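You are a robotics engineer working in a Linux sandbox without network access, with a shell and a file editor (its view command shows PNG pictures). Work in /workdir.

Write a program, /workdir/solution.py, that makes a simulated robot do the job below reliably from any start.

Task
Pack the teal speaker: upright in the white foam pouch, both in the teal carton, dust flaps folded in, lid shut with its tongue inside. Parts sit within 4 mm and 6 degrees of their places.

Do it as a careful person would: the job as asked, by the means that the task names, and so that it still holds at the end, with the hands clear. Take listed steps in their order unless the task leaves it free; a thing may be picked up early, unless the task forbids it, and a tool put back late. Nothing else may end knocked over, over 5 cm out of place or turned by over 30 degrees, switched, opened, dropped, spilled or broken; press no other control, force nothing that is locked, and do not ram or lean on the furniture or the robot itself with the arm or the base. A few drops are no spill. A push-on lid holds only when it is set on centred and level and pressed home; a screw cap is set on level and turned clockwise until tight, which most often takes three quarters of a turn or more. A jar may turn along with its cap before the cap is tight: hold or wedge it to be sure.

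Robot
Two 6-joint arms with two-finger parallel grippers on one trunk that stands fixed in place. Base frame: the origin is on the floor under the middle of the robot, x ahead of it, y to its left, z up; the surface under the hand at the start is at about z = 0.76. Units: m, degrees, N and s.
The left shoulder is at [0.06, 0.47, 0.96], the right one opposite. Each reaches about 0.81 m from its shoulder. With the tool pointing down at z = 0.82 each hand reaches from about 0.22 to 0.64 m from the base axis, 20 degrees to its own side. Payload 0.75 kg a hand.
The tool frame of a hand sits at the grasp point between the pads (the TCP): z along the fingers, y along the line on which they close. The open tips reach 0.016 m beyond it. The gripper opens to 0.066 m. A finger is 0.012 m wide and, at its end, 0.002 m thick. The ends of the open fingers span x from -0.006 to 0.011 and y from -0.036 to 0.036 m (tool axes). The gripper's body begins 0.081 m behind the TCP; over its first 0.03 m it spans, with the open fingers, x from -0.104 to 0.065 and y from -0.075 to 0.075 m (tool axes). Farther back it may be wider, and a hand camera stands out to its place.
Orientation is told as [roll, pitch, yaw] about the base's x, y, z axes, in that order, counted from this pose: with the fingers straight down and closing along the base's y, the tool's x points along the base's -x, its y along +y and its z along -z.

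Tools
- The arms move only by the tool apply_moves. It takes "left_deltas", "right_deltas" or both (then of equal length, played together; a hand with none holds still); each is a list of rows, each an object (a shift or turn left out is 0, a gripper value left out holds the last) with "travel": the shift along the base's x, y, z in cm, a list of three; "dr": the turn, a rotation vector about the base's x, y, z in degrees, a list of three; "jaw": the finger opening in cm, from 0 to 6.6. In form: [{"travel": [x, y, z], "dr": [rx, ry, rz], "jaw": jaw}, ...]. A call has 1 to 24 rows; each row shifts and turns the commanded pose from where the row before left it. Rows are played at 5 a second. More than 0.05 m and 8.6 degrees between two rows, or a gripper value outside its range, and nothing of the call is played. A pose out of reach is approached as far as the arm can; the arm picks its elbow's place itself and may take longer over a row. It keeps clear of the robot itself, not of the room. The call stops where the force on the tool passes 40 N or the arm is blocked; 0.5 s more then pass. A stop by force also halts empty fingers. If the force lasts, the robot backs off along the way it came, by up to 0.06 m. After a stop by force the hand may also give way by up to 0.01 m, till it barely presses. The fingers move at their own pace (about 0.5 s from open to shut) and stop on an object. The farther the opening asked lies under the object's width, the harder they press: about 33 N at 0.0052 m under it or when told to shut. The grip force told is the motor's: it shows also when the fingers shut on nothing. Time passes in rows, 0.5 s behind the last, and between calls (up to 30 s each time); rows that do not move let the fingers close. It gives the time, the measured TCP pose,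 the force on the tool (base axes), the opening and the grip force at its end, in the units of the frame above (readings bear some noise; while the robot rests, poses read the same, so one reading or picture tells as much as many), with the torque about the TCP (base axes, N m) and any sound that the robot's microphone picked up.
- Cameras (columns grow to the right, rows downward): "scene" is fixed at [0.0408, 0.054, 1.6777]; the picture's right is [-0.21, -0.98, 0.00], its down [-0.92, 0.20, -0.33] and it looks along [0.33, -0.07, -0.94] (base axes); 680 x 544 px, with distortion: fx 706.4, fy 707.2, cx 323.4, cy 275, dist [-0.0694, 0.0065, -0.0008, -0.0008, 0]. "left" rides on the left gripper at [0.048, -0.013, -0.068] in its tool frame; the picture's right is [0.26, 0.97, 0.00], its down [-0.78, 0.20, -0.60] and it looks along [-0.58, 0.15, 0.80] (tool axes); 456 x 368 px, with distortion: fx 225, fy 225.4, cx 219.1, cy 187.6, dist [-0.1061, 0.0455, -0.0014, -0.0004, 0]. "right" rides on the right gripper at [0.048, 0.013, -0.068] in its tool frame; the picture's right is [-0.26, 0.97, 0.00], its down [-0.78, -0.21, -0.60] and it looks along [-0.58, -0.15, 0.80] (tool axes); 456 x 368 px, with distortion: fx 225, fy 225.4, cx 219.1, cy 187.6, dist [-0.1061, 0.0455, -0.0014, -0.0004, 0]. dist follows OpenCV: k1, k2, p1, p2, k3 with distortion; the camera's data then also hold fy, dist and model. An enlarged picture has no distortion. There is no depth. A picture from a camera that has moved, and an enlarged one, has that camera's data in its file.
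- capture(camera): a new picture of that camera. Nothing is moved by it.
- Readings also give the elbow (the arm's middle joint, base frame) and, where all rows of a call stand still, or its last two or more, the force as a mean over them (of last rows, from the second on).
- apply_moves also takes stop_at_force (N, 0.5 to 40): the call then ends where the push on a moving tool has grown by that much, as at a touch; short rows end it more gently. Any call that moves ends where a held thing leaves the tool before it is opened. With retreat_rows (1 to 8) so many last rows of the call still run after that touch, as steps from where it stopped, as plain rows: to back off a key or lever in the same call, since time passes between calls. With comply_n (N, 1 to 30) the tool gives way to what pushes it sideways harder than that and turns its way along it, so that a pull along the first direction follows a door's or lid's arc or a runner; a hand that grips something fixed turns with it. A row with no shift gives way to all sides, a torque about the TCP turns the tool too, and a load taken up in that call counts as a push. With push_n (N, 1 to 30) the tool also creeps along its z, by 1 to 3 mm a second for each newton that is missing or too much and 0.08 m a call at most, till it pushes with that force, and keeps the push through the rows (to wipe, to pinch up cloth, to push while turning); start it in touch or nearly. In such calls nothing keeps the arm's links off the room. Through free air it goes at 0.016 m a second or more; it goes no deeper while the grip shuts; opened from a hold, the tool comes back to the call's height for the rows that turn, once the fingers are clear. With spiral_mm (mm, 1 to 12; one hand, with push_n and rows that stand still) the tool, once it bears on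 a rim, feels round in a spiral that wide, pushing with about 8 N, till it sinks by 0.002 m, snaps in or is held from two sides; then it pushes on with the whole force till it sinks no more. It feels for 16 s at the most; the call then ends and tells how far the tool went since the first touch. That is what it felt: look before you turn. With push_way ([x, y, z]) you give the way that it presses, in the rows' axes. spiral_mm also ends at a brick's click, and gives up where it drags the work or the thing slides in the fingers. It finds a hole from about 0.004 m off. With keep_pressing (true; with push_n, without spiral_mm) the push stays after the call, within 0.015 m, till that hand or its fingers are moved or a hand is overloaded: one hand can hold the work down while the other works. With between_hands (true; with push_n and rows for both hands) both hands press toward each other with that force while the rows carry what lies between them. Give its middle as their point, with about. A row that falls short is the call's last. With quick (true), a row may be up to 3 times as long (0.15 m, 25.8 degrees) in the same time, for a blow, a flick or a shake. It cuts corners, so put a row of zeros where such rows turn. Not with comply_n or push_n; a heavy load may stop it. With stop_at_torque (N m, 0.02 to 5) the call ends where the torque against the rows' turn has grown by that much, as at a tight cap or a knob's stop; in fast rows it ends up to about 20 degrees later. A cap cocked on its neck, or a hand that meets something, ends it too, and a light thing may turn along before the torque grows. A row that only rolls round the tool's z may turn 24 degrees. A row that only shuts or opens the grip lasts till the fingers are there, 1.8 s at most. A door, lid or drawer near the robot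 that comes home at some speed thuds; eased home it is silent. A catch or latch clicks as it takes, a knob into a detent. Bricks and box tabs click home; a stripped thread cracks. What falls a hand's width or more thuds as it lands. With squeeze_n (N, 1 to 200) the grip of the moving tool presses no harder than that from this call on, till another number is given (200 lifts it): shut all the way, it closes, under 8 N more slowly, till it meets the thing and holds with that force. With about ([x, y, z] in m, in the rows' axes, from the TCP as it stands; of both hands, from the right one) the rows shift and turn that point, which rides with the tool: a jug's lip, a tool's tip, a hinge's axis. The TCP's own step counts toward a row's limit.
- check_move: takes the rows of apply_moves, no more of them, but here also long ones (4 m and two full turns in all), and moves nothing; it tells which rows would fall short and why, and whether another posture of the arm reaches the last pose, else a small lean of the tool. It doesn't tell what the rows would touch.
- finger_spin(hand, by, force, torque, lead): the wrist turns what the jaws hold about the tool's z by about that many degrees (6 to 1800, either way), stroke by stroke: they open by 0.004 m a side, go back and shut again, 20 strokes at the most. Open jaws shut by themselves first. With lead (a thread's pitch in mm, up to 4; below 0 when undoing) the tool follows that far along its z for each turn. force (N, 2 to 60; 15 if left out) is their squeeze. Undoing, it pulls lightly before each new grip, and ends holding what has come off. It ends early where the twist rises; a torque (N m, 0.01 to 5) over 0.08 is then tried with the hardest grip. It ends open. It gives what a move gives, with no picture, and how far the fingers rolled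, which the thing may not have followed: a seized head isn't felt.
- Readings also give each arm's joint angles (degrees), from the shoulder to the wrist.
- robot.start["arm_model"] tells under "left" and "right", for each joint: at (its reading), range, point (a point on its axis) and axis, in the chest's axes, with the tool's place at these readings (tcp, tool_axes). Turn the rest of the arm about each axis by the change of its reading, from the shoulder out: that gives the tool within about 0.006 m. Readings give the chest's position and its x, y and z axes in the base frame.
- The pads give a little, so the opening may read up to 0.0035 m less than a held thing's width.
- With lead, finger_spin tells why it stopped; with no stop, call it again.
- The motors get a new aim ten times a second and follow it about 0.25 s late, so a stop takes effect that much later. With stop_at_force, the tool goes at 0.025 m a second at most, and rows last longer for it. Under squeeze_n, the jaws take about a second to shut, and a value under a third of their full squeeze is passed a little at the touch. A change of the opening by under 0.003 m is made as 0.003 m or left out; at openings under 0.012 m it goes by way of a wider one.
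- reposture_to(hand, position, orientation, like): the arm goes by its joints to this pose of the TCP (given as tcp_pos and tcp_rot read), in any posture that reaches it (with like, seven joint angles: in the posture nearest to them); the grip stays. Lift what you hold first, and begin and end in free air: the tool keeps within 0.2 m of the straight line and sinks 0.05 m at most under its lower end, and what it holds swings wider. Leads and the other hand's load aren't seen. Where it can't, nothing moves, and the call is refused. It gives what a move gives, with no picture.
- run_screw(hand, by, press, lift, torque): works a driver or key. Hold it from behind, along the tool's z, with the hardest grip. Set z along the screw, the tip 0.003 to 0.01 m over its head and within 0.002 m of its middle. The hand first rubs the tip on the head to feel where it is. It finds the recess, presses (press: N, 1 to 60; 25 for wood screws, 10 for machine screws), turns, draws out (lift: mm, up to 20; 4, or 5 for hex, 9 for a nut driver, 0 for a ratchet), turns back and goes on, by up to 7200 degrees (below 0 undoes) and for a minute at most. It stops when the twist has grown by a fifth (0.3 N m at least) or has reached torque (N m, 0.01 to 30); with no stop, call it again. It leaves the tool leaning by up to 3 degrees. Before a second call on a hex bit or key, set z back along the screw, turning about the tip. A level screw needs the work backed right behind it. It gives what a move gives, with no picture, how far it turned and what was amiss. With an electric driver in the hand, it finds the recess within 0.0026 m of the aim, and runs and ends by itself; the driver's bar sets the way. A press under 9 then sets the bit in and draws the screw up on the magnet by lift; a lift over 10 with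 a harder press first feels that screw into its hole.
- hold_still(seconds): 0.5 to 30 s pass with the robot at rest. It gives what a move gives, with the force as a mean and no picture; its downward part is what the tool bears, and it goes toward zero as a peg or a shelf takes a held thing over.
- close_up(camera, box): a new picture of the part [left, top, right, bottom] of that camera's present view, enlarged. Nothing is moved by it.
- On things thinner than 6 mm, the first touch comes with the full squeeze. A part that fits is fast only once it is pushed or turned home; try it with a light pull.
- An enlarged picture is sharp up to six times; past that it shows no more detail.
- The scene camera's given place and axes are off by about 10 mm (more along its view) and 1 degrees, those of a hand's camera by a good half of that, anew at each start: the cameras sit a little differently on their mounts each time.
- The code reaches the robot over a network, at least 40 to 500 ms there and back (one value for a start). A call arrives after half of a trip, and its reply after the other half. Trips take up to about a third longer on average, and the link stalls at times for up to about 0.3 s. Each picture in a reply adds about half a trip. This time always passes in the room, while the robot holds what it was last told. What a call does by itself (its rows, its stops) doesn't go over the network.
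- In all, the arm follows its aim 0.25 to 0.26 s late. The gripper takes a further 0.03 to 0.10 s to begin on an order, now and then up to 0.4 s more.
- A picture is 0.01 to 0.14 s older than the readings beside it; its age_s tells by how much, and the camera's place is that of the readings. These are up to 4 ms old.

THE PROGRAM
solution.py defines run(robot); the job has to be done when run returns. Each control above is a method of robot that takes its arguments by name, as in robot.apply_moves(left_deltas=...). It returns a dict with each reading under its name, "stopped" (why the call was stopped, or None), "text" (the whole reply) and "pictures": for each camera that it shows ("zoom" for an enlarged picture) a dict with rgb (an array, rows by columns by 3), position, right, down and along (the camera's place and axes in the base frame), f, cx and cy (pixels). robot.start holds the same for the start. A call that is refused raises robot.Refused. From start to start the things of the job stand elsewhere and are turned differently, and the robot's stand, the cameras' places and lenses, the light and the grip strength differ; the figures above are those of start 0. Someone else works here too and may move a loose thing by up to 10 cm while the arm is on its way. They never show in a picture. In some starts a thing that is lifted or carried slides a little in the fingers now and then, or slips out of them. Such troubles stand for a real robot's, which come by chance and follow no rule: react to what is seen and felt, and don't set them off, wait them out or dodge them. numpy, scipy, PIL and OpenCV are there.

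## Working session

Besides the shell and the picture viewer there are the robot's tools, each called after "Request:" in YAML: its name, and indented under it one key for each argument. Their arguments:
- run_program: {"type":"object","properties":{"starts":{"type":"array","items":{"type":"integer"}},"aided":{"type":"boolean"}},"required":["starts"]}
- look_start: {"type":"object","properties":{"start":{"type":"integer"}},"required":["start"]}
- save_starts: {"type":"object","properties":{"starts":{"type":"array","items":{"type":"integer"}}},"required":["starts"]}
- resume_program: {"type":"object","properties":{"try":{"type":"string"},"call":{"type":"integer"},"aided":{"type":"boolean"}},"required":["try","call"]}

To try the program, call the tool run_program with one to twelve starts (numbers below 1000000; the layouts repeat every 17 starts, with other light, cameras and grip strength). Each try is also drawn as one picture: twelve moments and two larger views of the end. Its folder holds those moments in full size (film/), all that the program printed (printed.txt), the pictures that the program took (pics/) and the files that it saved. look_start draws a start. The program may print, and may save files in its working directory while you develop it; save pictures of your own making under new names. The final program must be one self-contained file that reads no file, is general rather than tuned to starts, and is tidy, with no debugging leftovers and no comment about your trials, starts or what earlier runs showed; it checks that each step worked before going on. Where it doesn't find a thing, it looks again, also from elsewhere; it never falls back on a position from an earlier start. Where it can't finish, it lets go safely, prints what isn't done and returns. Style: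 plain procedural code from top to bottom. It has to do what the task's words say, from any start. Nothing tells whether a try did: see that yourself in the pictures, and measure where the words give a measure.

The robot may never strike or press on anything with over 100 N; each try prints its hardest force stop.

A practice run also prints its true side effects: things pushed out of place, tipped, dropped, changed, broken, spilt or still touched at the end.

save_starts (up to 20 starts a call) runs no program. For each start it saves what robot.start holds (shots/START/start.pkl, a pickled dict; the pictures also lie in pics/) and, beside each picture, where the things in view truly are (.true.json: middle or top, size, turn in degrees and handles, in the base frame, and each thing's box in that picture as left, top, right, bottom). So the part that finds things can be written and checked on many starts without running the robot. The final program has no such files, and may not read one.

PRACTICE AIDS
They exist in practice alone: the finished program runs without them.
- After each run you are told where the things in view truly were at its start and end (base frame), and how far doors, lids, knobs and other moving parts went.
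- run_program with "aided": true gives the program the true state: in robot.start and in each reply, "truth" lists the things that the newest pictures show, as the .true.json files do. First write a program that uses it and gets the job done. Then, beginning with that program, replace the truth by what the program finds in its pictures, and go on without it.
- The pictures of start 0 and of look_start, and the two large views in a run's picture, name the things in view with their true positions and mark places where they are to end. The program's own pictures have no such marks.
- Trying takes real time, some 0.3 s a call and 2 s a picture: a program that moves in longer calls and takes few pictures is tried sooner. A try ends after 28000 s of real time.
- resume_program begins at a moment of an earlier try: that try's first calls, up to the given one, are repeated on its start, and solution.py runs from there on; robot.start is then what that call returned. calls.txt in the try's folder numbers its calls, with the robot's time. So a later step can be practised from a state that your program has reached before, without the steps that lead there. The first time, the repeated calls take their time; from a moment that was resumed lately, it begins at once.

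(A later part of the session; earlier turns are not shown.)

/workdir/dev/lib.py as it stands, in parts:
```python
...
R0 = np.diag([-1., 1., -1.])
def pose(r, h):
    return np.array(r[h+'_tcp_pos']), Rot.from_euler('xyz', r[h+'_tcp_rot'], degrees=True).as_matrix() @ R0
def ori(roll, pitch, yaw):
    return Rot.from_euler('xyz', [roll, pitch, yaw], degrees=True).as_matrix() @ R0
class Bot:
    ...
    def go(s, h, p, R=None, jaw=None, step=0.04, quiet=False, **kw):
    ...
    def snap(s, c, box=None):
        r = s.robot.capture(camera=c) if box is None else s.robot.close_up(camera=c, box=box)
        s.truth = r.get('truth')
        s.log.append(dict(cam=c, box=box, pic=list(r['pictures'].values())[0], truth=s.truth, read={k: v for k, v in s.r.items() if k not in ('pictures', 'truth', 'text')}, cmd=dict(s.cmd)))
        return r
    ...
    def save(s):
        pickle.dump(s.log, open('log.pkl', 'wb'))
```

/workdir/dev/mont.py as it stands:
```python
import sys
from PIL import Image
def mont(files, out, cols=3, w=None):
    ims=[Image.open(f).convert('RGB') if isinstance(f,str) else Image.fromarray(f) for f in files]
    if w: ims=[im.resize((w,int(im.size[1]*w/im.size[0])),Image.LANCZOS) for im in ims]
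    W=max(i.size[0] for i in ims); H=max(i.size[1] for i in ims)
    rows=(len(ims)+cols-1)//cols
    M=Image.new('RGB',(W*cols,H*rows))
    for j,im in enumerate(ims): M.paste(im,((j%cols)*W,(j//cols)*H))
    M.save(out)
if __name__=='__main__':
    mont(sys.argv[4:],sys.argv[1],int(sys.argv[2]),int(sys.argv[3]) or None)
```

Request:
run_program:
  starts: [16]
  aided: true

```text
start 16: the program ran to its end; ended at 64 s after 37 calls; force stops 0; side effects: none; picture: runs/003_start16/film.png
truly, at the start (base frame, m): teal carton middle [0.432, 0.155, 0.819], turned 1.0 degrees; white foam pouch middle [0.397, 0.02, 0.805], turned -67.0 degrees; teal speaker middle [0.314, -0.168, 0.808], turned -16.0 degrees; tongue of the teal carton middle [0.433, 0.076, 0.926], turned to 100.0 degrees (shut 90.0, open 0.0); right teal dust flap middle [0.364, 0.152, 0.889], turned to 132.0 degrees (shut 0.0, open 90.0); teal carton lid middle [0.433, 0.096, 0.899], turned to 140.1 degrees (shut 0.0, open 90.0); volume knob middle [0.563, -0.087, 0.85], turned to 60.0 degrees (shut 0.0, open 120.0); power key middle [0.562, -0.114, 0.846], slid to -0.0 (shut 0.0, open 0.002); power key middle [0.557, 0.006, 0.846], slid to -0.0 (shut 0.0, open 0.002); volume knob middle [0.565, -0.207, 0.85], turned to 60.0 degrees (shut 0.0, open 120.0); carrying strap middle [0.555, -0.156, 0.809], turned to -0.0 degrees (shut 0.0, open 180.0); volume knob middle [0.554, 0.033, 0.85], turned to 60.0 degrees (shut 0.0, open 120.0); portable speaker middle [0.56, -0.112, 0.802], turned -96.0 degrees; carrying strap middle [0.558, -0.036, 0.809], turned to -0.0 degrees (shut 0.0, open 180.0); left teal dust flap middle [0.499, 0.155, 0.889], turned to 132.0 degrees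 (shut 0.0, open 90.0); power key middle [0.567, -0.234, 0.846], slid to -0.0 (shut 0.0, open 0.002)
truly, at the end (base frame, m): teal carton middle [0.487, 0.146, 0.819], turned -6.0 degrees; white foam pouch middle [0.397, 0.02, 0.805], turned -67.0 degrees; teal speaker middle [0.314, -0.168, 0.808], turned -16.0 degrees; right teal dust flap middle [0.418, 0.151, 0.887], turned to 141.4 degrees (shut 0.0, open 90.0); teal carton lid middle [0.481, 0.081, 0.89], turned to 159.3 degrees (shut 0.0, open 90.0); tongue of the teal carton middle [0.478, 0.055, 0.908], turned to 109.8 degrees (shut 90.0, open 0.0); left teal dust flap middle [0.554, 0.137, 0.889], turned to 132.2 degrees (shut 0.0, open 90.0); left dust flap middle [0.623, 0.106, 0.894], turned to 90.0 degrees (shut 0.0, open 90.0); volume knob middle [0.554, 0.033, 0.85], turned to 60.0 degrees (shut 0.0, open 120.0); tuck flap middle [0.653, 0.162, 0.952], turned to 12.0 degrees (shut 90.0, open 0.0); carton lid middle [0.655, 0.162, 0.911], turned to 90.0 degrees (shut 0.0, open 90.0); power key middle [0.557, 0.006, 0.846], slid to -0.0 (shut 0.0, open 0.002); speaker carton middle [0.621, 0.162, 0.819], turned 91.0 degrees; portable speaker middle [0.555, 0.008, 0.802], turned -86.0 degrees; check scale tare button middle [0.274, -0.485, 0.779], slid to -0.0 (shut 0.0, open 0.002); right dust flap middle [0.695, 0.225, 0.894], turned to 90.0 degrees (shut 0.0, open 90.0)
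truly, parts that move: tongue of the teal carton turns from 90 (shut) to 0 (open) degrees: 100 at the start, 100 to 110 on the way, 109.8 at the end; right teal dust flap turns from 0 (shut) to 90 (open) degrees: 132 at the start, 132 to 170 on the way, 141.4 at the end; teal carton lid turns from 0 (shut) to 90 (open) degrees: 140.1 at the start, 140.1 to 170 on the way, 159.3 at the end; volume knob turns from 0 (shut) to 120 (open) degrees: 60 at the start, 60 to 60 on the way, 60 at the end; power key slides from 0 (shut) to 2 (open) mm: -0 at the start, -0 to -0 on the way, -0 at the end; volume knob turns from 0 (shut) to 120 (open) degrees: 60 at the start, 60 to 60 on the way, 60 at the end; carrying strap turns from 0 (shut) to 180 (open) degrees: -0 at the start, -0 to -0 on the way, -0 at the end; volume knob turns from 0 (shut) to 120 (open) degrees: 60 at the start, 60 to 60 on the way, 60 at the end
carton [0.488, 0.146, 0.819] -5.0 0 | pouch [0.397, 0.02, 0.805] -67.0 0 | speaker [0.314, -0.168, 0.808] -16.0 0 | lef 132.2 | rig 139.8 | tea 156.2 | ton 100.0
l [0.432 0.05  1.   ] err [ 0.2  6.5 -4.1] [0.3 0.4 0.1] [-1.4, 1.0, 1.2] 0.0  
l [0.432 0.05  0.92 ] err [ -0.7   8.2 -16.6] [1.1 1.1 0.3] [11.8, -12.8, 0.3] 0.0  
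l [0.432 0.09  0.925] err [ -4.3   4.7 -13.3] [0.9 1.  0.2] [10.2, -10.2, 0.1] 0.0  
     carton [0.488, 0.146, 0.819] -5.0 0 | pouch [0.397, 0.02, 0.805] -67.0 0 | speaker [0.314, -0.168, 0.808] -16.0 0 | lef 132.2 | rig 139.7 | tea 162.2 | ton 109.8
l [0.432 0.12  0.93 ] err [ -3.4   4.3 -11.8] [0.8 0.9 0.1] [9.6, -9.2, 0.1] 0.0  
     carton [0.488, 0.146, 0.819] -5.0 0 | pouch [0.397, 0.02, 0.805] -67.0 0 | speaker [0.314, -0.168, 0.808] -16.0 0 | lef 132.2 | rig 139.7 | tea 162.2 | ton 109.8
l [0.432 0.14  0.93 ] err [ -3.1   4.1 -10.5] [0.7 0.9 0.1] [8.7, -9.3, 0.4] 0.0  
     carton [0.488, 0.146, 0.819] -5.0 0 | pouch [0.397, 0.02, 0.805] -67.0 0 | speaker [0.314, -0.168, 0.808] -16.0 0 | lef 132.2 | rig 139.7 | tea 162.2 | ton 109.8
l [0.432 0.155 0.915] err [-4.   4.5 -9.9] [0.7 0.9 0.1] [8.8, -8.3, 0.7] 0.0  
     carton [0.488, 0.146, 0.819] -5.0 0 | pouch [0.397, 0.02, 0.805] -67.0 0 | speaker [0.314, -0.168, 0.808] -16.0 0 | lef 132.2 | rig 139.7 | tea 162.2 | ton 109.8
l [0.432 0.16  0.905] err [-4.   3.9 -7.9] [ 0.6  0.8 -0. ] [8.1, -7.4, -1.1] 0.0  
     carton [0.488, 0.146, 0.819] -5.0 0 | pouch [0.397, 0.02, 0.805] -67.0 0 | speaker [0.314, -0.168, 0.808] -16.0 0 | lef 132.2 | rig 159.3 | tea 161.1 | ton 109.8
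l [0.432 0.16  0.895] err [-3.3  4.5 -1.3] [ 0.1  0.2 -0. ] [5.1, -5.8, 5.1] 0.0  
     carton [0.489, 0.146, 0.819] -5.0 0 | pouch [0.397, 0.02, 0.805] -67.0 0 | speaker [0.314, -0.168, 0.808] -16.0 0 | lef 132.2 | rig 170.0 | tea 160.8 | ton 109.8
l [0.432 0.16  0.885] err [-1.5  3.8  8.4] [-0.8 -0.6  0.1] [2.9, -2.4, 12.1] 0.0  
     carton [0.489, 0.146, 0.819] -5.0 0 | pouch [0.397, 0.02, 0.805] -67.0 0 | speaker [0.314, -0.168, 0.808] -16.0 0 | lef 132.2 | rig 170.0 | tea 160.8 | ton 109.8
l [0.432 0.16  0.98 ] err [ -5.    5.5 -14.9] [ 0.8  1.5 -0.1] [-0.6, -0.1, -4.0] 0.0  
     carton [0.487, 0.146, 0.819] -6.0 0 | pouch [0.397, 0.02, 0.805] -67.0 0 | speaker [0.314, -0.168, 0.808] -16.0 0 | lef 132.2 | rig 141.4 | tea 159.3 | ton 109.8
     carton [0.487, 0.146, 0.819] -6.0 0 | pouch [0.397, 0.02, 0.805] -67.0 0 | speaker [0.314, -0.168, 0.808] -16.0 0 | lef 132.2 | rig 141.4 | tea 159.3 | ton 109.8
```

```bash
cd /workdir/runs/003_start16; head -32 printed.txt | cut -c1-200 | sed 's/| pouch.*-16.0 0//'; ls pics; python3 /workdir/dev/mont.py /tmp/a.png 3 456 pics/00[1-9]_left.png pics/01*_left.png pics/0[1-9]*_scene.png
```

```text
r [ 0.3  -0.45  1.05] err [1.7 1.9 6.8] [ 0.9 -0.2  0. ] [4.4, -0.8, 2.2] 0.0661  
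l [0.335 0.165 1.   ] err [-2.9 -0.5  4.1] [-0.3 -0.3 -0. ] [0.3, -1.3, 2.7] 0.0  
l [0.335 0.165 0.9  ] err [-2.3  0.4  5.1] [-0.3 -0.3  0.2] [1.0, -1.0, 2.0] 0.0  
     carton [0.432, 0.155, 0.819] 1.0 0  | lef 132.0 | rig 132.0 | tea 140.1 | ton 100.0
l [0.36  0.165 0.905] err [-6.5  3.5 -0.2] [0.2 0.2 0.1] [-5.4, 5.4, -0.1] 0.0  
     carton [0.442, 0.153, 0.819] 0.0 0  | lef 132.0 | rig 133.7 | tea 140.7 | ton 100.0
l [0.375 0.165 0.905] err [-6.2  3.4 -1. ] [0.2 0.3 0.1] [-6.3, 5.5, -1.2] 0.0  
     carton [0.457, 0.15, 0.819] -3.0 0  | lef 132.1 | rig 135.1 | tea 143.2 | ton 100.0
l [0.39  0.165 0.905] err [-6.6  2.2 -0.5] [0.1 0.4 0.1] [-7.7, 5.5, -0.7] 0.0  
     carton [0.471, 0.148, 0.819] -5.0 0  | lef 132.1 | rig 134.9 | tea 145.3 | ton 100.0
l [0.395 0.165 0.895] err [-7.   2.2 -0.5] [0.2 0.5 0.1] [-6.0, 3.2, 0.5] 0.0  
     carton [0.482, 0.146, 0.819] -6.0 0  | lef 132.2 | rig 153.3 | tea 146.7 | ton 100.0
l [0.395 0.165 0.885] err [-3.6 -0.5  4.3] [-0.4 -0.2  0.1] [0.1, -1.5, 2.5] 0.0  
     carton [0.487, 0.144, 0.819] -6.0 0  | lef 132.2 | rig 163.2 | tea 147.2 | ton 100.0
l [0.395 0.165 0.93 ] err [ -6.2   2.7 -11.5] [1.  1.3 0.1] [-0.3, -0.4, -4.3] 0.0  
     carton [0.488, 0.144, 0.819] -7.0 0  | lef 132.2 | rig 140.5 | tea 147.3 | ton 100.0
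     carton [0.488, 0.144, 0.819] -7.0 0  | lef 132.2 | rig 140.5 | tea 147.3 | ton 100.0
l [0.4   0.165 0.96 ] err [ -6.3   1.2 -13.1] [1.  1.3 0.2] [-1.3, -0.1, -4.4] 0.0  
l [0.53  0.165 0.96 ] err [-3.4  2.4 -5.6] [0.2 0.7 0.4] [-12.9, 8.1, -3.3] 0.0  
l [0.53  0.165 0.9  ] err [ -3.4   2.7 -15.3] [0.7 1.4 0.4] [14.3, -9.1, 0.2] 0.0  
l [0.5   0.165 0.905] err [ -1.4   4.3 -13.5] [0.6 1.3 0.1] [11.9, -6.9, -0.1] 0.0  
     carton [0.488, 0.146, 0.819] -5.0 0  | lef 132.2 | rig 139.8 | tea 156.2 | ton 100.0
l [0.485 0.165 0.905] err [ -0.9   4.  -12.4] [0.6 1.2 0.1] [11.6, -7.2, -0.6] 0.0  
     carton [0.488, 0.146, 0.819] -5.0 0  | lef 132.2 | rig 139.8 | tea 156.2 | ton 100.0
l [0.47  0.165 0.905] err [ -0.8   3.4 -12. ] [0.6 1.1 0.1] [10.0, -7.0, -0.4] 0.0  
     carton [0.488, 0.146, 0.819] -5.0 0  | lef 132.2 | rig 139.8 | tea 156.2 | ton 100.0
l [0.465 0.165 0.895] err [ -1.3   4.3 -11.8] [0.6 1.1 0.2] [10.2, -5.7, -2.0] 0.0  
     carton [0.488, 0.146, 0.819] -5.0 0  | lef 132.2 | rig 139.8 | tea 156.2 | ton 100.0
l [0.465 0.165 0.885] err [-2.1  4.5 -7.6] [0.4 0.8 0.2] [7.1, -3.9, -0.5] 0.0  
     carton [0.488, 0.146, 0.819] -5.0 0  | lef 132.2 | rig 139.8 | tea 156.2 | ton 100.0
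l [0.465 0.165 0.93 ] err [ -4.2   5.6 -16.4] [1.  1.7 0.2] [-0.1, 0.8, -4.4] 0.0  
     carton [0.488, 0.146, 0.819] -5.0 0  | lef 132.2 | rig 139.8 | tea 156.2 | ton 100.0
000_left.json
000_left.png
000_right.json
000_right.png
000_scene.json
000_scene.png
005_left.json
005_left.png
013_left.json
013_left.png
017_scene.json
017_scene.png
030_left.json
030_left.png
031_scene.json
031_scene.png
047_scene.json
047_scene.png
```

View /tmp/a.png

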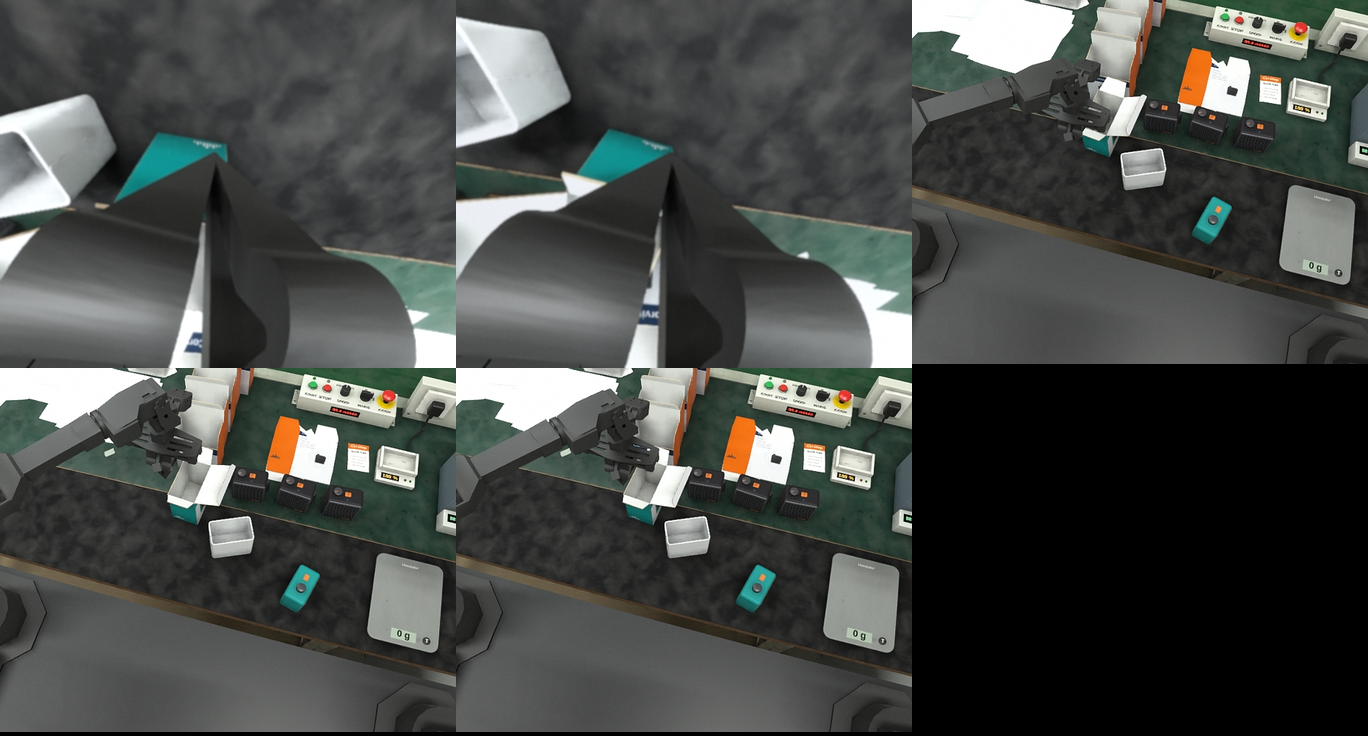

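```bash
cd /workdir; cat >> dev/lib.py <<'EOF'

SIDE = {'left': -1, 'right': 1}
def rx(a): c, s = np.cos(a), np.sin(a); return np.array([[1, 0, 0], [0, c, -s], [0, s, c]])
def ry(a): c, s = np.cos(a), np.sin(a); return np.array([[c, 0, s], [0, 1, 0], [-s, 0, c]])
def rz(a): c, s = np.cos(a), np.sin(a); return np.array([[c, -s, 0], [s, c, 0], [0, 0, 1]])
CT = ry(-np.pi/2) @ R0
L1, L2, L3, OFF = np.hypot(0.3, 0.06), 0.3, 0.1997, np.arctan2(0.06, 0.3)
def shoulder(h): return np.array([0.06, -0.47*SIDE[h], 0.96])
def fk(h, q):
    A = rz(q[0]); e = shoulder(h) + A @ ry(q[1]+OFF) @ [0, 0, L1]
    B = A @ ry(q[1]+q[2]-np.pi/2); w = e + B @ [L2, 0, 0]
    R = B @ rx(q[3]) @ ry(q[4]) @ rx(q[5]) @ CT
    return w + L3*R[:, 2], R
def ik(h, p, R):
    w = p - L3*R[:, 2] - shoulder(h)
    az = np.arctan2(w[1], w[0]); d = np.linalg.norm(w)
    if d > L1+L2: return None
    a = np.arccos((L1*L1+d*d-L2*L2)/(2*L1*d)); bend = np.pi-np.arccos((L1*L1+L2*L2-d*d)/(2*L1*L2))
    q1 = np.arctan2(np.hypot(w[0], w[1]), w[2]) - a - OFF; q2 = bend+OFF
    M = (rz(az) @ ry(q1+q2-np.pi/2)).T @ R @ CT.T
    return np.array([az, q1, q2, np.arctan2(M[1, 0], -M[2, 0]), np.arccos(M[0, 0]), np.arctan2(M[0, 1], M[0, 2])])
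def qread(r, h):
    a = np.radians(r[h+'_joint angles'])[[0, 1, 3, 4, 5, 6]]
    return a*[SIDE[h], 1, 1, SIDE[h], 1, SIDE[h]]
def project(pic, P):
    d = np.asarray(P) - pic['position']
    z = d @ pic['along']; x = d @ pic['right']/z; y = d @ pic['down']/z
    if 'dist' in pic:
        k1, k2, p1, p2, k3 = pic['dist']; r2 = x*x+y*y; g = 1+r2*(k1+r2*(k2+r2*k3))
        x, y = x*g+2*p1*x*y+p2*(r2+2*x*x), y*g+p1*(r2+2*y*y)+2*p2*x*y
    return np.stack([pic['f']*x+pic['cx'], pic.get('fy', pic['f'])*y+pic['cy']], -1)
def handcam(start, h, r):
    p0, Ra = pose(start, h); p, R = pose(r, h); c = dict(start['pictures'][h]); D = R @ Ra.T
    c['position'] = p + D @ (c['position']-p0)
    for k in ('right', 'down', 'along'): c[k] = D @ c[k]
    return c
def corners(t, extra=0):
    s = np.array(t['size'])/2+extra
    C = np.array([[a, b, c] for a in (-1, 1) for b in (-1, 1) for c in (-1, 1)])*s
    return C @ rz(np.radians(t['yaw'])).T + t['centre']
def boxof(cam, P, m=12):
    uv = project(cam, P); H, W = cam['rgb'].shape[:2]
    lo = np.maximum(uv.min(0)-m, 0); hi = np.minimum(uv.max(0)+m, [W, H])
    return [int(lo[0]), int(lo[1]), int(hi[0]), int(hi[1])]
EOF
cat > solution.py <<'EOF'
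import sys; sys.path.insert(0, '/workdir/dev')
from lib import *
def run(robot):
    b = Bot(robot); rng = np.random.default_rng(1)
    T = {n: dict(b.t(n)) for n in ('teal carton', 'white foam pouch', 'teal speaker')}
    b.go('right', [0.3, -0.45, 1.05], ori(0, 0, 0), quiet=True)
    b.go('left', [0.3, 0.45, 1.05], ori(0, 0, 0), quiet=True)
    b.snap('scene')
    for n, t in T.items():
        b.snap('scene', boxof(robot.start['pictures']['scene'], corners(t, 0.03 if 'carton' in n else 0.0), 20)); b.log[-1]['obj'] = n
    for h, names in (('right', ['white foam pouch']*16+['teal speaker']*10), ('left', ['teal carton']*16)):
        for n in names:
            t = T[n]
            while True:
                R = ori(rng.normal()*5, rng.normal()*5, rng.uniform(-100, 100)-SIDE[h]*-45)
                p = np.array(t['centre'])+R[:, 0]*rng.uniform(-0.01, 0.07)+R[:, 1]*rng.uniform(-0.015, 0.015)
                p[2] = rng.uniform(0.96, 1.0) if 'carton' in n else rng.uniform(0.92, 0.96)
                q = ik(h, p, R)
                if q is not None and q[2] > 0.6: break
            b.go(h, p, R, quiet=True)
            b.snap(h, boxof(handcam(robot.start, h, b.r), corners(t, 0.02 if 'carton' in n else 0.0), 25)); b.log[-1]['obj'] = n
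        b.go(h, [0.3, -0.45*SIDE[h], 1.05], ori(0, 0, 0), quiet=True)
    b.log.append(T)
    b.save()
EOF
python3 - <<'EOF'
import sys; sys.path.insert(0,'/workdir/dev')
from lib import *
for i in (0,1,3):
    s=pickle.load(open(f'/workdir/shots/{i}/start.pkl','rb'))
    for h in SIDE:
        p,R=pose(s,h); print(np.round(np.degrees(ik(h,p,R)-qread(s,h)),2), np.round(np.array(s['arm_model'][h]['tcp'])+s['chest position']-p,4), np.linalg.norm(np.array(s['arm_model'][h]['tcp'])-s['arm_model'][h]['point'][5]))
EOF
```

```text
[ 0.01 -0.15  0.16  0.01 -0.1  -0.08] [0.0001 0.     0.    ] 0.19974759072389336
[-0.06 -0.13  0.14  0.01 -0.04  0.03] [-0.0001  0.0001 -0.    ] 0.1997502941174305
[-0.02 -0.11  0.05 -0.01 -0.06 -0.05] [-0.0003  0.0001  0.    ] 0.19977051834542556
[-0.02 -0.1   0.16 -0.08 -0.06  0.07] [-0.0001  0.0003  0.0002] 0.1997438860140655
[-0.04 -0.05  0.16 -0.01 -0.1  -0.14] [-0.0002  0.0003  0.    ] 0.19974831663871415
[-0.03 -0.15  0.12  0.01 -0.1   0.07] [0.     0.0001 0.    ] 0.1997766002313584
```

Request:
run_program:
  starts: [3]
  aided: true

```text
start 3: the program ran to its end; ended at 105 s after 92 calls; force stops 0; side effects: none; picture: runs/004_start3/film.png
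truly, at the start (base frame, m): teal carton middle [0.371, 0.135, 0.819], turned 3.0 degrees; white foam pouch middle [0.44, -0.2, 0.805], turned 123.0 degrees; teal speaker middle [0.32, -0.077, 0.808], turned 30.0 degrees; left teal dust flap middle [0.438, 0.137, 0.889], turned to 132.0 degrees (shut 0.0, open 90.0); right teal dust flap middle [0.304, 0.13, 0.889], turned to 132.0 degrees (shut 0.0, open 90.0); teal carton lid middle [0.374, 0.076, 0.899], turned to 140.1 degrees (shut 0.0, open 90.0); tongue of the teal carton middle [0.375, 0.056, 0.926], turned to 100.0 degrees (shut 90.0, open 0.0); right dust flap middle [0.621, 0.218, 0.894], turned to 90.0 degrees (shut 0.0, open 90.0); volume knob middle [0.554, 0.033, 0.85], turned to 60.0 degrees (shut 0.0, open 120.0); tuck flap middle [0.653, 0.163, 0.952], turned to 12.0 degrees (shut 90.0, open 0.0); left dust flap middle [0.623, 0.106, 0.894], turned to 90.0 degrees (shut 0.0, open 90.0); carton lid middle [0.655, 0.163, 0.911], turned to 90.0 degrees (shut 0.0, open 90.0); power key middle [0.557, 0.006, 0.846], slid to -0.0 (shut 0.0, open 0.002); speaker carton middle [0.621, 0.162, 0.819], turned 91.0 degrees; portable speaker middle [0.555, 0.009, 0.802], turned -86.0 degrees; right dust flap middle [0.695, 0.225, 0.894], turned to 90.0 degrees (shut 0.0, open 90.0)
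truly, at the end (base frame, m): teal carton middle [0.371, 0.135, 0.819], turned 3.0 degrees; white foam pouch middle [0.44, -0.2, 0.805], turned 123.0 degrees; teal speaker middle [0.32, -0.077, 0.808], turned 30.0 degrees; check scale tare button middle [0.274, -0.485, 0.779], slid to -0.0 (shut 0.0, open 0.002); check scale middle [0.36, -0.43, 0.769], turned -90.0 degrees; right teal dust flap middle [0.304, 0.13, 0.889], turned to 132.0 degrees (shut 0.0, open 90.0); left teal dust flap middle [0.438, 0.137, 0.889], turned to 132.0 degrees (shut 0.0, open 90.0); power key middle [0.567, -0.234, 0.846], slid to -0.0 (shut 0.0, open 0.002); carrying strap middle [0.567, -0.276, 0.809], turned to -0.0 degrees (shut 0.0, open 180.0); scrap of tape middle [0.583, 0.423, 0.76], turned -48.0 degrees; teal carton lid middle [0.374, 0.076, 0.899], turned to 140.1 degrees (shut 0.0, open 90.0); volume knob middle [0.565, -0.207, 0.85], turned to 60.0 degrees (shut 0.0, open 120.0); tongue of the teal carton middle [0.375, 0.056, 0.926], turned to 100.0 degrees (shut 90.0, open 0.0); right dust flap middle [0.621, 0.218, 0.894], turned to 90.0 degrees (shut 0.0, open 90.0); portable speaker middle [0.565, -0.231, 0.802], turned -87.0 degrees
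truly, parts that move: left teal dust flap turns from 0 (shut) to 90 (open) degrees: 132 at the start, 132 to 132 on the way, 132 at the end; right teal dust flap turns from 0 (shut) to 90 (open) degrees: 132 at the start, 132 to 132 on the way, 132 at the end; teal carton lid turns from 0 (shut) to 90 (open) degrees: 140.1 at the start, 140.1 to 140.1 on the way, 140.1 at the end; tongue of the teal carton turns from 90 (shut) to 0 (open) degrees: 100 at the start, 100 to 100 on the way, 100 at the end; right dust flap turns from 0 (shut) to 90 (open) degrees: 90 at the start, 90 to 90 on the way, 90 at the end; volume knob turns from 0 (shut) to 120 (open) degrees: 60 at the start, 60 to 60 on the way, 60 at the end; tuck flap turns from 90 (shut) to 0 (open) degrees: 12 at the start, 12 to 12 on the way, 12 at the end; left dust flap turns from 0 (shut) to 90 (open) degrees: 90 at the start, 90 to 90 on the way, 90 at the end
```

```bash
cd /workdir; sed -i 's/L1, L2, L3, OFF = .*/L1, L2, L3, OFF = np.hypot(0.3, 0.05955), 0.3, 0.19975, np.arctan2(0.05955, 0.3)/' dev/lib.py
python3 - <<'EOF'
import sys; sys.path.insert(0,'/workdir/dev')
from lib import *
from mont import mont
import matplotlib
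EOF
python3 - <<'EOF'
import sys; sys.path.insert(0,'/workdir/dev')
from lib import *
from mont import mont
np.set_printoptions(precision=2,suppress=True,linewidth=200)
L=pickle.load(open('/workdir/runs/004_start3/log.pkl','rb'))[:-1]
prev=None
for e in L[4:]:
    h=e['cam']; p,R=pose(e['read'],h); q=ik(h,p,R); qc=ik(h,*e['cmd'][h])
    if prev is not None and prev[0]==h and h=='right': print(h[0],np.degrees(q-prev[1]).round(0),'cmd-q',np.degrees(qc-q),'ik-read',np.degrees(q-qread(e['read'],h)).round(1)[1:3])
    prev=(h,q)
mont([L[i]['pic']['rgb'] for i in (4,5,6,7,20,21,22,23,30,31,32,33)],'/tmp/a.png',4,380)
EOF
```

```text
r [ -3.   8. -13.  -7.   6. -82.] cmd-q [-0.32  0.39 -1.02  0.26  0.05 -0.69] ik-read [-0. -0.]
r [-0. -5. 10. -1. -5. 49.] cmd-q [-0.61 -1.1   0.39  0.97 -0.85 -0.09] ik-read [-0. -0.]
r [ -4.  -1.  -3.   4.  -2. -94.] cmd-q [ 0.07 -0.47 -0.68 -0.36 -0.04  0.21] ik-read [ 0. -0.]
r [  4.  -5.  10. -12. -12.  52.] cmd-q [ 0.18 -0.72 -0.42  0.24 -0.04  0.19] ik-read [ 0. -0.]
r [ -3.   6. -10.   6.  24. -24.] cmd-q [-0.27  0.62 -1.22  0.27  0.64 -0.36] ik-read [-0.  0.]
r [-0.  2. -4. 10. -9. 30.] cmd-q [-0.31  0.44 -0.95  0.76 -0.03 -0.06] ik-read [-0.1  0. ]
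r [ -3.  -1.   4.  -2.  -3. -78.] cmd-q [ 0.08 -0.76 -0.39 -0.74  0.03 -0.1 ] ik-read [-0.  0.]
r [-0. -2.  3. -4.  3. 31.] cmd-q [-0.14 -0.68 -0.26 -0.35  0.19  0.64] ik-read [-0. -0.]
r [ -1.  -0.   1.  -0.  -4. -35.] cmd-q [ 0.2   0.62 -0.7  -0.84  0.16  0.38] ik-read [ 0.1 -0. ]
r [ 3. -2.  6.  2. -2. 44.] cmd-q [ 0.21 -0.43 -0.5   0.38  0.28  0.42] ik-read [-0.  0.]
r [ -5.   4.  -9.   1.   3. -37.] cmd-q [ 0.01  0.39 -0.84 -0.62 -0.07 -0.14] ik-read [-0.  0.]
r [ 9.  0. -3.  1.  1. 51.] cmd-q [-0.08  0.32 -1.55  0.4   0.47  0.14] ik-read [-0. -0.]
r [  1.  -1.   8.  -6.  -7. -10.] cmd-q [ 0.25 -0.83  0.02 -0.3  -0.29 -0.29] ik-read [-0.1 -0. ]
r [  0.   1.  -4.  -0.   3. -34.] cmd-q [-0.02  0.7  -1.35 -0.6   0.42 -0.31] ik-read [0. 0.]
r [ -4.   7. -12.   8.  14.  79.] cmd-q [-0.53  0.5  -1.1   0.94 -0.06 -0.29] ik-read [-0. -0.]
r [ 32.  -5.   8. -11.   1.  37.] cmd-q [-0.54  0.05 -0.11  0.64 -1.07 -0.26] ik-read [0. 0.]
r [-11.   1.  -1.  13.  -6. -99.] cmd-q [-0.08  0.84 -1.83 -0.07  0.93 -0.47] ik-read [-0.  -0.1]
r [  1.   8. -16.  -1.  18. 111.] cmd-q [-0.72 -0.25 -0.18  1.39 -0.86  0.06] ik-read [ 0.  -0.1]
r [  3. -11.  20.   0. -22. -20.] cmd-q [-0.35 -1.13  0.22  1.44 -0.84 -1.34] ik-read [-0.   0.1]
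r [ -2.   5.  -9.  -4.  12. -71.] cmd-q [-0.34  1.02 -2.02  0.08  0.99 -0.57] ik-read [-0.1  0. ]
r [ 5. -3.  4. -7. -6. 95.] cmd-q [-0.26 -1.54  0.46  0.89 -1.42 -0.21] ik-read [ 0. -0.]
r [ -10.   -6.    7.   12.   -2. -115.] cmd-q [-0.49 -0.07 -1.69  0.25  0.79 -0.62] ik-read [-0.   0.1]
r [  9.  11. -12.  -3.   6. 152.] cmd-q [ 0.11 -0.57  0.5   0.72 -2.21  0.19] ik-read [-0. -0.]
r [  2.  -6.  11.   1.  -8. -41.] cmd-q [-0.26 -1.24  0.25  1.43 -1.08 -1.33] ik-read [-0.  0.]
r [ 0. -0. -3. -1.  9. -0.] cmd-q [-0.19 -1.3  -0.6   0.83 -0.64 -0.35] ik-read [-0.  0.]Traceback (most recent call last):
  File "<stdin>", line 4, in <module>
ModuleNotFoundError: No module named 'matplotlib'
```

View /tmp/a.png

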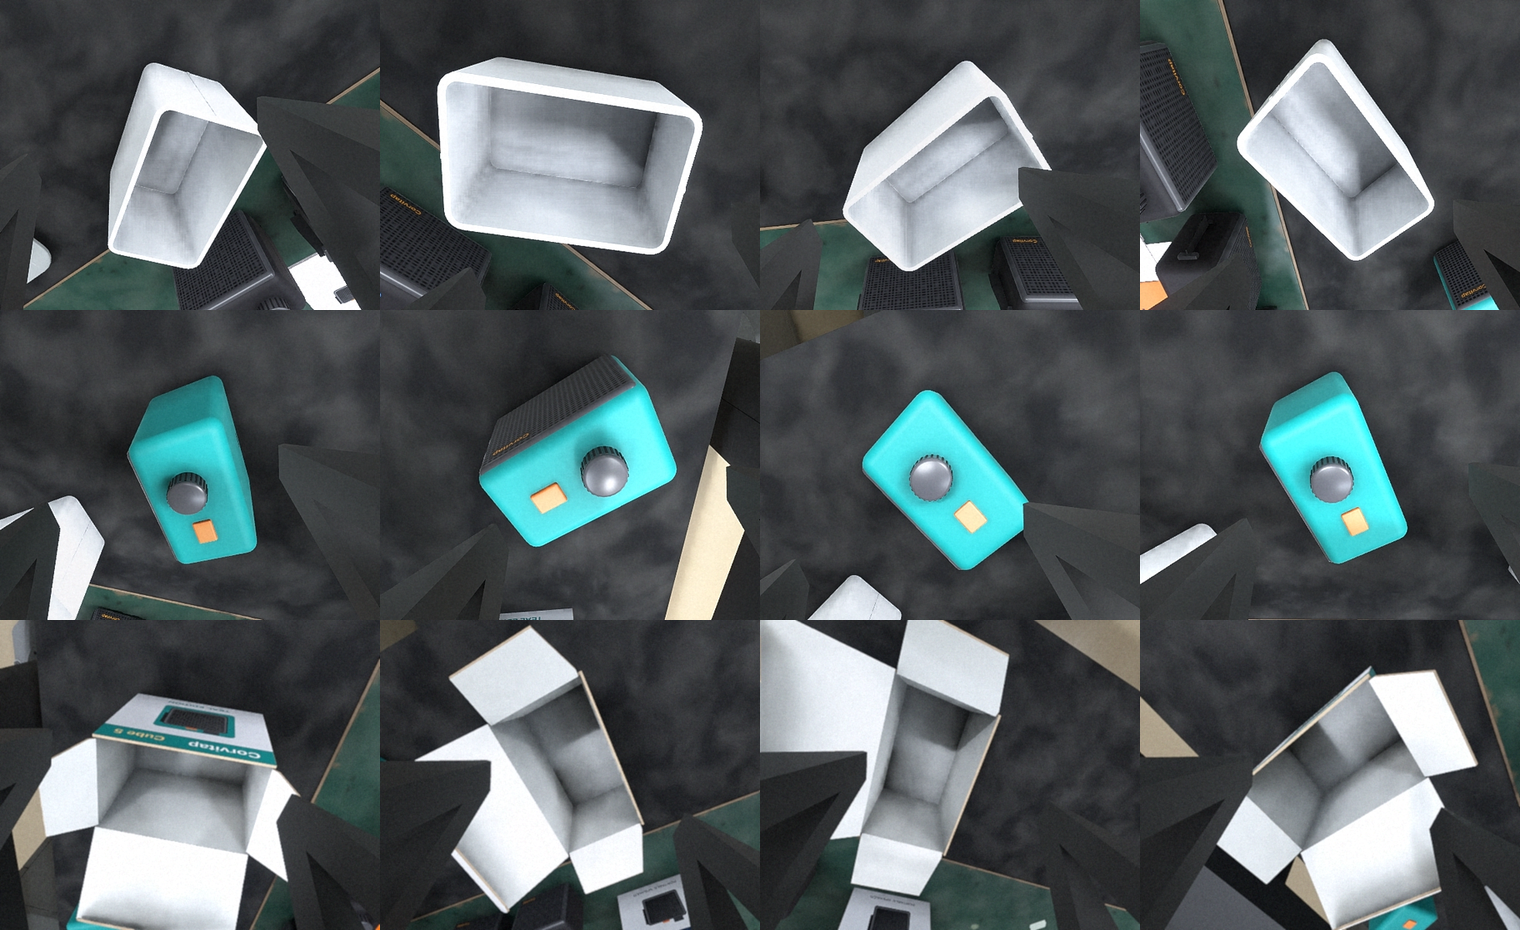

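```bash
cd /workdir; cat > solution.py <<'EOF'
import sys; sys.path.insert(0, '/workdir/dev')
from lib import *
def run(robot):
    b = Bot(robot); h = 'right'
    b.go('left', [0.3, 0.45, 1.05], ori(0, 0, 0), quiet=True)
    b.go(h, [0.38, -0.12, 0.98], ori(0, 0, 30), quiet=True)
    q0 = ik(h, *b.cmd[h]); out = []
    seq = [3, 3, 2.5, 2, 1.5, 1, 0.5, 0, -0.3, -0.6, -0.9, -3, -3, -2.5, -2, -1.5, -1, -0.5, 0, 0.2, 0.4, 0.6]
    for j in range(6):
        for d in seq:
            q = q0.copy(); q[j] += np.radians(d)
            b.go(h, *fk(h, q), quiet=True)
            out.append((j, d, np.degrees(ik(h, *pose(b.r, h))-q0), b.r[h+'_force'], b.r['clock']))
    pickle.dump(out, open('log.pkl', 'wb'))
EOF
```

```text
(no output)
```

Request:
run_program:
  starts: [3]

```text
start 3: the program ran to its end; ended at 112 s after 134 calls; force stops 0; side effects: none; picture: runs/005_start3/film.png
truly, at the start (base frame, m): teal carton middle [0.371, 0.135, 0.819], turned 3.0 degrees; white foam pouch middle [0.44, -0.2, 0.805], turned 123.0 degrees; teal speaker middle [0.32, -0.077, 0.808], turned 30.0 degrees; left teal dust flap middle [0.438, 0.137, 0.889], turned to 132.0 degrees (shut 0.0, open 90.0); right teal dust flap middle [0.304, 0.13, 0.889], turned to 132.0 degrees (shut 0.0, open 90.0); teal carton lid middle [0.374, 0.076, 0.899], turned to 140.1 degrees (shut 0.0, open 90.0); tongue of the teal carton middle [0.375, 0.056, 0.926], turned to 100.0 degrees (shut 90.0, open 0.0); right dust flap middle [0.621, 0.218, 0.894], turned to 90.0 degrees (shut 0.0, open 90.0); volume knob middle [0.554, 0.033, 0.85], turned to 60.0 degrees (shut 0.0, open 120.0); tuck flap middle [0.653, 0.163, 0.952], turned to 12.0 degrees (shut 90.0,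 open 0.0); left dust flap middle [0.623, 0.106, 0.894], turned to 90.0 degrees (shut 0.0, open 90.0); carton lid middle [0.655, 0.163, 0.911], turned to 90.0 degrees (shut 0.0, open 90.0); power key middle [0.557, 0.006, 0.846], slid to -0.0 (shut 0.0, open 0.002); speaker carton middle [0.621, 0.162, 0.819], turned 91.0 degrees; portable speaker middle [0.555, 0.009, 0.802], turned -86.0 degrees; right dust flap middle [0.695, 0.225, 0.894], turned to 90.0 degrees (shut 0.0, open 90.0)
truly, at the end (base frame, m): teal carton middle [0.371, 0.135, 0.819], turned 3.0 degrees; white foam pouch middle [0.44, -0.2, 0.805], turned 123.0 degrees; teal speaker middle [0.32, -0.077, 0.808], turned 30.0 degrees; tongue of the teal carton middle [0.375, 0.056, 0.926], turned to 100.0 degrees (shut 90.0, open 0.0); teal carton lid middle [0.374, 0.076, 0.899], turned to 140.1 degrees (shut 0.0, open 90.0); power key middle [0.562, -0.114, 0.846], slid to -0.0 (shut 0.0, open 0.002); volume knob middle [0.563, -0.087, 0.85], turned to 60.0 degrees (shut 0.0, open 120.0); volume knob middle [0.565, -0.207, 0.85], turned to 60.0 degrees (shut 0.0, open 120.0); carrying strap middle [0.555, -0.156, 0.809], turned to -0.0 degrees (shut 0.0, open 180.0); portable speaker middle [0.56, -0.111, 0.802], turned -96.0 degrees; power key middle [0.557, 0.006, 0.846], slid to -0.0 (shut 0.0, open 0.002); power key middle [0.567, -0.234, 0.846], slid to -0.0 (shut 0.0, open 0.002); carrying strap middle [0.558, -0.036, 0.809], turned to -0.0 degrees (shut 0.0, open 180.0); volume knob middle [0.554, 0.033, 0.85], turned to 60.0 degrees (shut 0.0, open 120.0); right teal dust flap middle [0.304, 0.13, 0.889], turned to 132.0 degrees (shut 0.0, open 90.0); left teal dust flap middle [0.438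, 0.137, 0.889], turned to 132.0 degrees (shut 0.0, open 90.0)
truly, parts that move: left teal dust flap turns from 0 (shut) to 90 (open) degrees: 132 at the start, 132 to 132 on the way, 132 at the end; right teal dust flap turns from 0 (shut) to 90 (open) degrees: 132 at the start, 132 to 132 on the way, 132 at the end; teal carton lid turns from 0 (shut) to 90 (open) degrees: 140.1 at the start, 140.1 to 140.1 on the way, 140.1 at the end; tongue of the teal carton turns from 90 (shut) to 0 (open) degrees: 100 at the start, 100 to 100 on the way, 100 at the end; right dust flap turns from 0 (shut) to 90 (open) degrees: 90 at the start, 90 to 90 on the way, 90 at the end; volume knob turns from 0 (shut) to 120 (open) degrees: 60 at the start, 60 to 60 on the way, 60 at the end; tuck flap turns from 90 (shut) to 0 (open) degrees: 12 at the start, 12 to 12 on the way, 12 at the end; left dust flap turns from 0 (shut) to 90 (open) degrees: 90 at the start, 90 to 90 on the way, 90 at the end
```

```bash
cd /workdir; python3 - <<'EOF'
import pickle,numpy as np
np.set_printoptions(precision=2,suppress=True,linewidth=220)
o=pickle.load(open('runs/005_start3/log.pkl','rb'))
print(np.array([e[1] for e in o if e[0]==0]))
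for j in range(6):
    print(j,np.array([e[2][j] for e in o if e[0]==j]))
    A=np.array([e[2] for e in o if e[0]==j]); print('   others first',A[0],'last',A[-1])
print(o[-1][4]/len(o))
EOF
```

```text
[ 3.   3.   2.5  2.   1.5  1.   0.5  0.  -0.3 -0.6 -0.9 -3.  -3.  -2.5 -2.  -1.5 -1.  -0.5  0.   0.2  0.4  0.6]
0 [ 3.27  3.27  2.96  2.56  2.14  1.33  1.08  0.59  0.18 -0.15 -0.26 -2.56 -2.57 -2.38 -1.82 -1.34 -0.89 -0.59  0.18  0.23  0.25  0.52]
   others first [ 3.27 -0.36  0.79 -0.99  0.09  0.07] last [ 0.52  0.25  0.18 -0.96  0.19  0.42]
1 [ 2.57  2.56  2.58  2.6   2.55  2.52  1.9   1.47  1.16  0.6   0.55 -1.39 -1.49 -1.55 -1.51 -1.55 -1.07 -0.4  -0.01  0.02  0.3   0.53]
   others first [ 0.46  2.57  0.22 -0.83  0.21  0.32] last [ 0.32  0.53 -0.01 -0.9   0.29  0.21]
2 [ 2.69  2.93  2.75  2.69  2.24  1.47  1.12  0.58 -0.04 -0.47 -0.62 -2.55 -2.53 -2.57 -2.32 -1.8  -1.25 -0.8  -0.15  0.07  0.53  0.83]
   others first [ 0.33  0.48  2.69 -0.81  0.23  0.18] last [ 0.28  0.47  0.83 -0.91 -0.17  0.18]
3 [ 1.55  1.55  1.55  1.13  0.59  0.08 -0.36 -0.87 -1.32 -1.32 -1.86 -3.77 -3.86 -3.8  -3.26 -2.69 -2.27 -1.6  -1.19 -0.74 -0.74 -0.74]
   others first [0.32 0.43 0.54 1.55 0.21 0.27] last [ 0.25  0.49  0.11 -0.74  0.37  0.22]
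4 [ 3.13  3.26  2.71  2.6   1.79  1.77  1.22  0.63  0.13 -0.07 -0.54 -2.36 -2.52 -2.31 -2.13 -1.44 -0.69 -0.37  0.48  0.52  0.51  0.48]
   others first [ 0.29  0.48  0.11 -0.81  3.13  0.2 ] last [ 0.26  0.48  0.08 -0.93  0.48  0.25]
5 [ 2.95  2.95  2.94  2.63  2.05  2.03  1.26  0.66  0.66  0.07  0.09 -2.46 -2.53 -2.41 -2.32 -1.41 -1.25 -0.42 -0.36  0.16  0.5   0.51]
   others first [ 0.26  0.48  0.05 -0.92  0.45  2.95] last [ 0.29  0.48  0.05 -1.15  0.16  0.51]
0.8469696969696969
```

```bash
cd /workdir; cat > solution.py <<'EOF'
import sys; sys.path.insert(0, '/workdir/dev')
from lib import *
def run(robot):
    b = Bot(robot)
    b.go('right', [0.36, -0.45, 0.9], ori(0, 0, 0), quiet=True)
    for jaw in (6.6, 5.2, 3.5, 1.8, 0):
        b.go('right', [0.36, -0.45, 0.9], jaw=jaw); b.r = robot.hold_still(seconds=0.5)
        b.snap('right', [0, 0, 456, 368]); b.snap('right', [110, 80, 350, 274])
    b.go('right', [0.33, -0.15, 1.05], ori(0, 0, 0), jaw=6.6)
    b.go('left', [0.28, 0.10, 1.10], rz(-np.pi/2) @ ori(0, -50, 0))
    for yaw, jaw in ((0, 6.6), (45, 6.6), (90, 6.6), (135, 6.6), (180, 6.6), (90, 0), (45, 0), (0, 0), (-45, 6.6), (-90, 6.6)):
        b.go('right', [0.33, -0.15, 1.05], ori(0, 0, yaw), jaw=jaw, quiet=True); b.r = robot.hold_still(seconds=0.5)
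        b.snap('left', boxof(handcam(robot.start, 'left', b.r), [[0.33+a, -0.15, 1.05+c] for a in (-0.1, 0.1) for c in (-0.03, 0.13)], 0))
    b.save()
EOF
```

```text
(no output)
```

Request:
run_program:
  starts: [0]
  aided: true

```text
start 0: the program ran to its end; ended at 70 s after 53 calls; force stops 0; side effects: none; picture: runs/006_start0/film.png
truly, at the start (base frame, m): teal carton middle [0.386, 0.155, 0.819], turned -56.0 degrees; white foam pouch middle [0.435, -0.034, 0.805], turned 177.0 degrees; teal speaker middle [0.297, -0.122, 0.808], turned 43.0 degrees; right teal dust flap middle [0.347, 0.21, 0.889], turned to 132.0 degrees (shut 0.0, open 90.0); teal carton lid middle [0.337, 0.122, 0.899], turned to 140.1 degrees (shut 0.0, open 90.0); tongue of the teal carton middle [0.32, 0.111, 0.926], turned to 100.0 degrees (shut 90.0, open 0.0); left teal dust flap middle [0.422, 0.098, 0.889], turned to 132.0 degrees (shut 0.0, open 90.0); right dust flap middle [0.621, 0.268, 0.894], turned to 90.0 degrees (shut 0.0, open 90.0); tuck flap middle [0.653, 0.213, 0.952], turned to 12.0 degrees (shut 90.0, open 0.0); left dust flap middle [0.623, 0.156, 0.894], turned to 90.0 degrees (shut 0.0, open 90.0); volume knob middle [0.554, 0.083, 0.85], turned to 60.0 degrees (shut 0.0, open 120.0); carton lid middle [0.655, 0.213, 0.911], turned to 90.0 degrees (shut 0.0, open 90.0); volume knob middle [0.565, -0.157, 0.85], turned to 60.0 degrees (shut 0.0, open 120.0); power key middle [0.557, 0.056, 0.846], slid to -0.0 (shut 0.0, open 0.002); power key middle [0.562, -0.064, 0.846], slid to -0.0 (shut 0.0, open 0.002); volume knob middle [0.563, -0.037, 0.85], turned to 60.0 degrees (shut 0.0, open 120.0)
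truly, at the end (base frame, m): teal carton middle [0.386, 0.155, 0.819], turned -56.0 degrees; white foam pouch middle [0.435, -0.034, 0.805], turned 177.0 degrees; teal speaker middle [0.297, -0.122, 0.808], turned 43.0 degrees; tongue of the teal carton middle [0.32, 0.111, 0.926], turned to 100.0 degrees (shut 90.0, open 0.0); teal carton lid middle [0.337, 0.122, 0.899], turned to 140.1 degrees (shut 0.0, open 90.0); right teal dust flap middle [0.347, 0.21, 0.889], turned to 132.0 degrees (shut 0.0, open 90.0); left teal dust flap middle [0.422, 0.098, 0.889], turned to 132.0 degrees (shut 0.0, open 90.0); volume knob middle [0.565, -0.157, 0.85], turned to 60.0 degrees (shut 0.0, open 120.0); power key middle [0.567, -0.184, 0.846], slid to -0.0 (shut 0.0, open 0.002); power key middle [0.562, -0.064, 0.846], slid to -0.0 (shut 0.0, open 0.002); volume knob middle [0.563, -0.037, 0.85], turned to 60.0 degrees (shut 0.0, open 120.0); carrying strap middle [0.555, -0.106, 0.809], turned to -0.0 degrees (shut 0.0, open 180.0); portable speaker middle [0.565, -0.181, 0.802], turned -87.0 degrees; portable speaker middle [0.56, -0.061, 0.802], turned -96.0 degrees; check scale middle [0.36, -0.38, 0.769], turned -90.0 degrees; power key middle [0.557, 0.056, 0.846], slid to -0.0 (shut 0.0, open 0.002)
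truly, parts that move: right teal dust flap turns from 0 (shut) to 90 (open) degrees: 132 at the start, 132 to 132 on the way, 132 at the end; teal carton lid turns from 0 (shut) to 90 (open) degrees: 140.1 at the start, 140.1 to 140.1 on the way, 140.1 at the end; tongue of the teal carton turns from 90 (shut) to 0 (open) degrees: 100 at the start, 100 to 100 on the way, 100 at the end; left teal dust flap turns from 0 (shut) to 90 (open) degrees: 132 at the start, 132 to 132 on the way, 132 at the end; right dust flap turns from 0 (shut) to 90 (open) degrees: 90 at the start, 90 to 90 on the way, 90 at the end; tuck flap turns from 90 (shut) to 0 (open) degrees: 12 at the start, 12 to 12 on the way, 12 at the end; left dust flap turns from 0 (shut) to 90 (open) degrees: 90 at the start, 90 to 90 on the way, 90 at the end; volume knob turns from 0 (shut) to 120 (open) degrees: 60 at the start, 60 to 60 on the way, 60 at the end
r [ 0.36 -0.45  0.9 ] err [-1.4  1.8  6.2] [ 0.8 -0.1  0.2] [3.2, 1.9, 1.4] 0.066  
r [ 0.36 -0.45  0.9 ] err [-1.6  2.4  5.9] [ 1.1 -0.1  0.3] [-1.4, 1.4, 1.5] 0.052  
r [ 0.36 -0.45  0.9 ] err [-1.9  1.4  5.8] [ 0.9 -0.1  0.2] [2.7, 0.1, -0.1] 0.035  
r [ 0.36 -0.45  0.9 ] err [-1.7  1.7  5.6] [ 1.  -0.2  0.2] [2.9, 0.7, 0.5] 0.018  
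r [ 0.36 -0.45  0.9 ] err [-2.8  1.5  5.3] [1.  0.1 0.2] [-0.8, -0.1, -0.4] 0.0  
r [ 0.33 -0.15  1.05] err [ 0.2 -1.9  0.6] [0.2 0.1 0.1] [-5.5, -6.6, -3.7] 0.0655  
l [0.28 0.1  1.1 ] err [ 4.   0.3 -0.6] [0.1 1.1 0.2] [0.5, 0.5, 0.7] 0.066
```

```bash
cd /workdir; python3 - <<'EOF'
import sys; sys.path.insert(0,'/workdir/dev')
from lib import *
from mont import mont
L=pickle.load(open('/workdir/runs/006_start0/log.pkl','rb'))
g=lambda a:(255*(a/255.)**0.6).astype(np.uint8)
mont([g(L[i]['pic']['rgb']) for i in (0,4,8,1,5,9)],'/tmp/a.png',3)
mont([g(L[i]['pic']['rgb']) for i in (10,11,12,13,14,15,17,19)],'/tmp/b.png',4)
EOF
```

```text
(no output)
```

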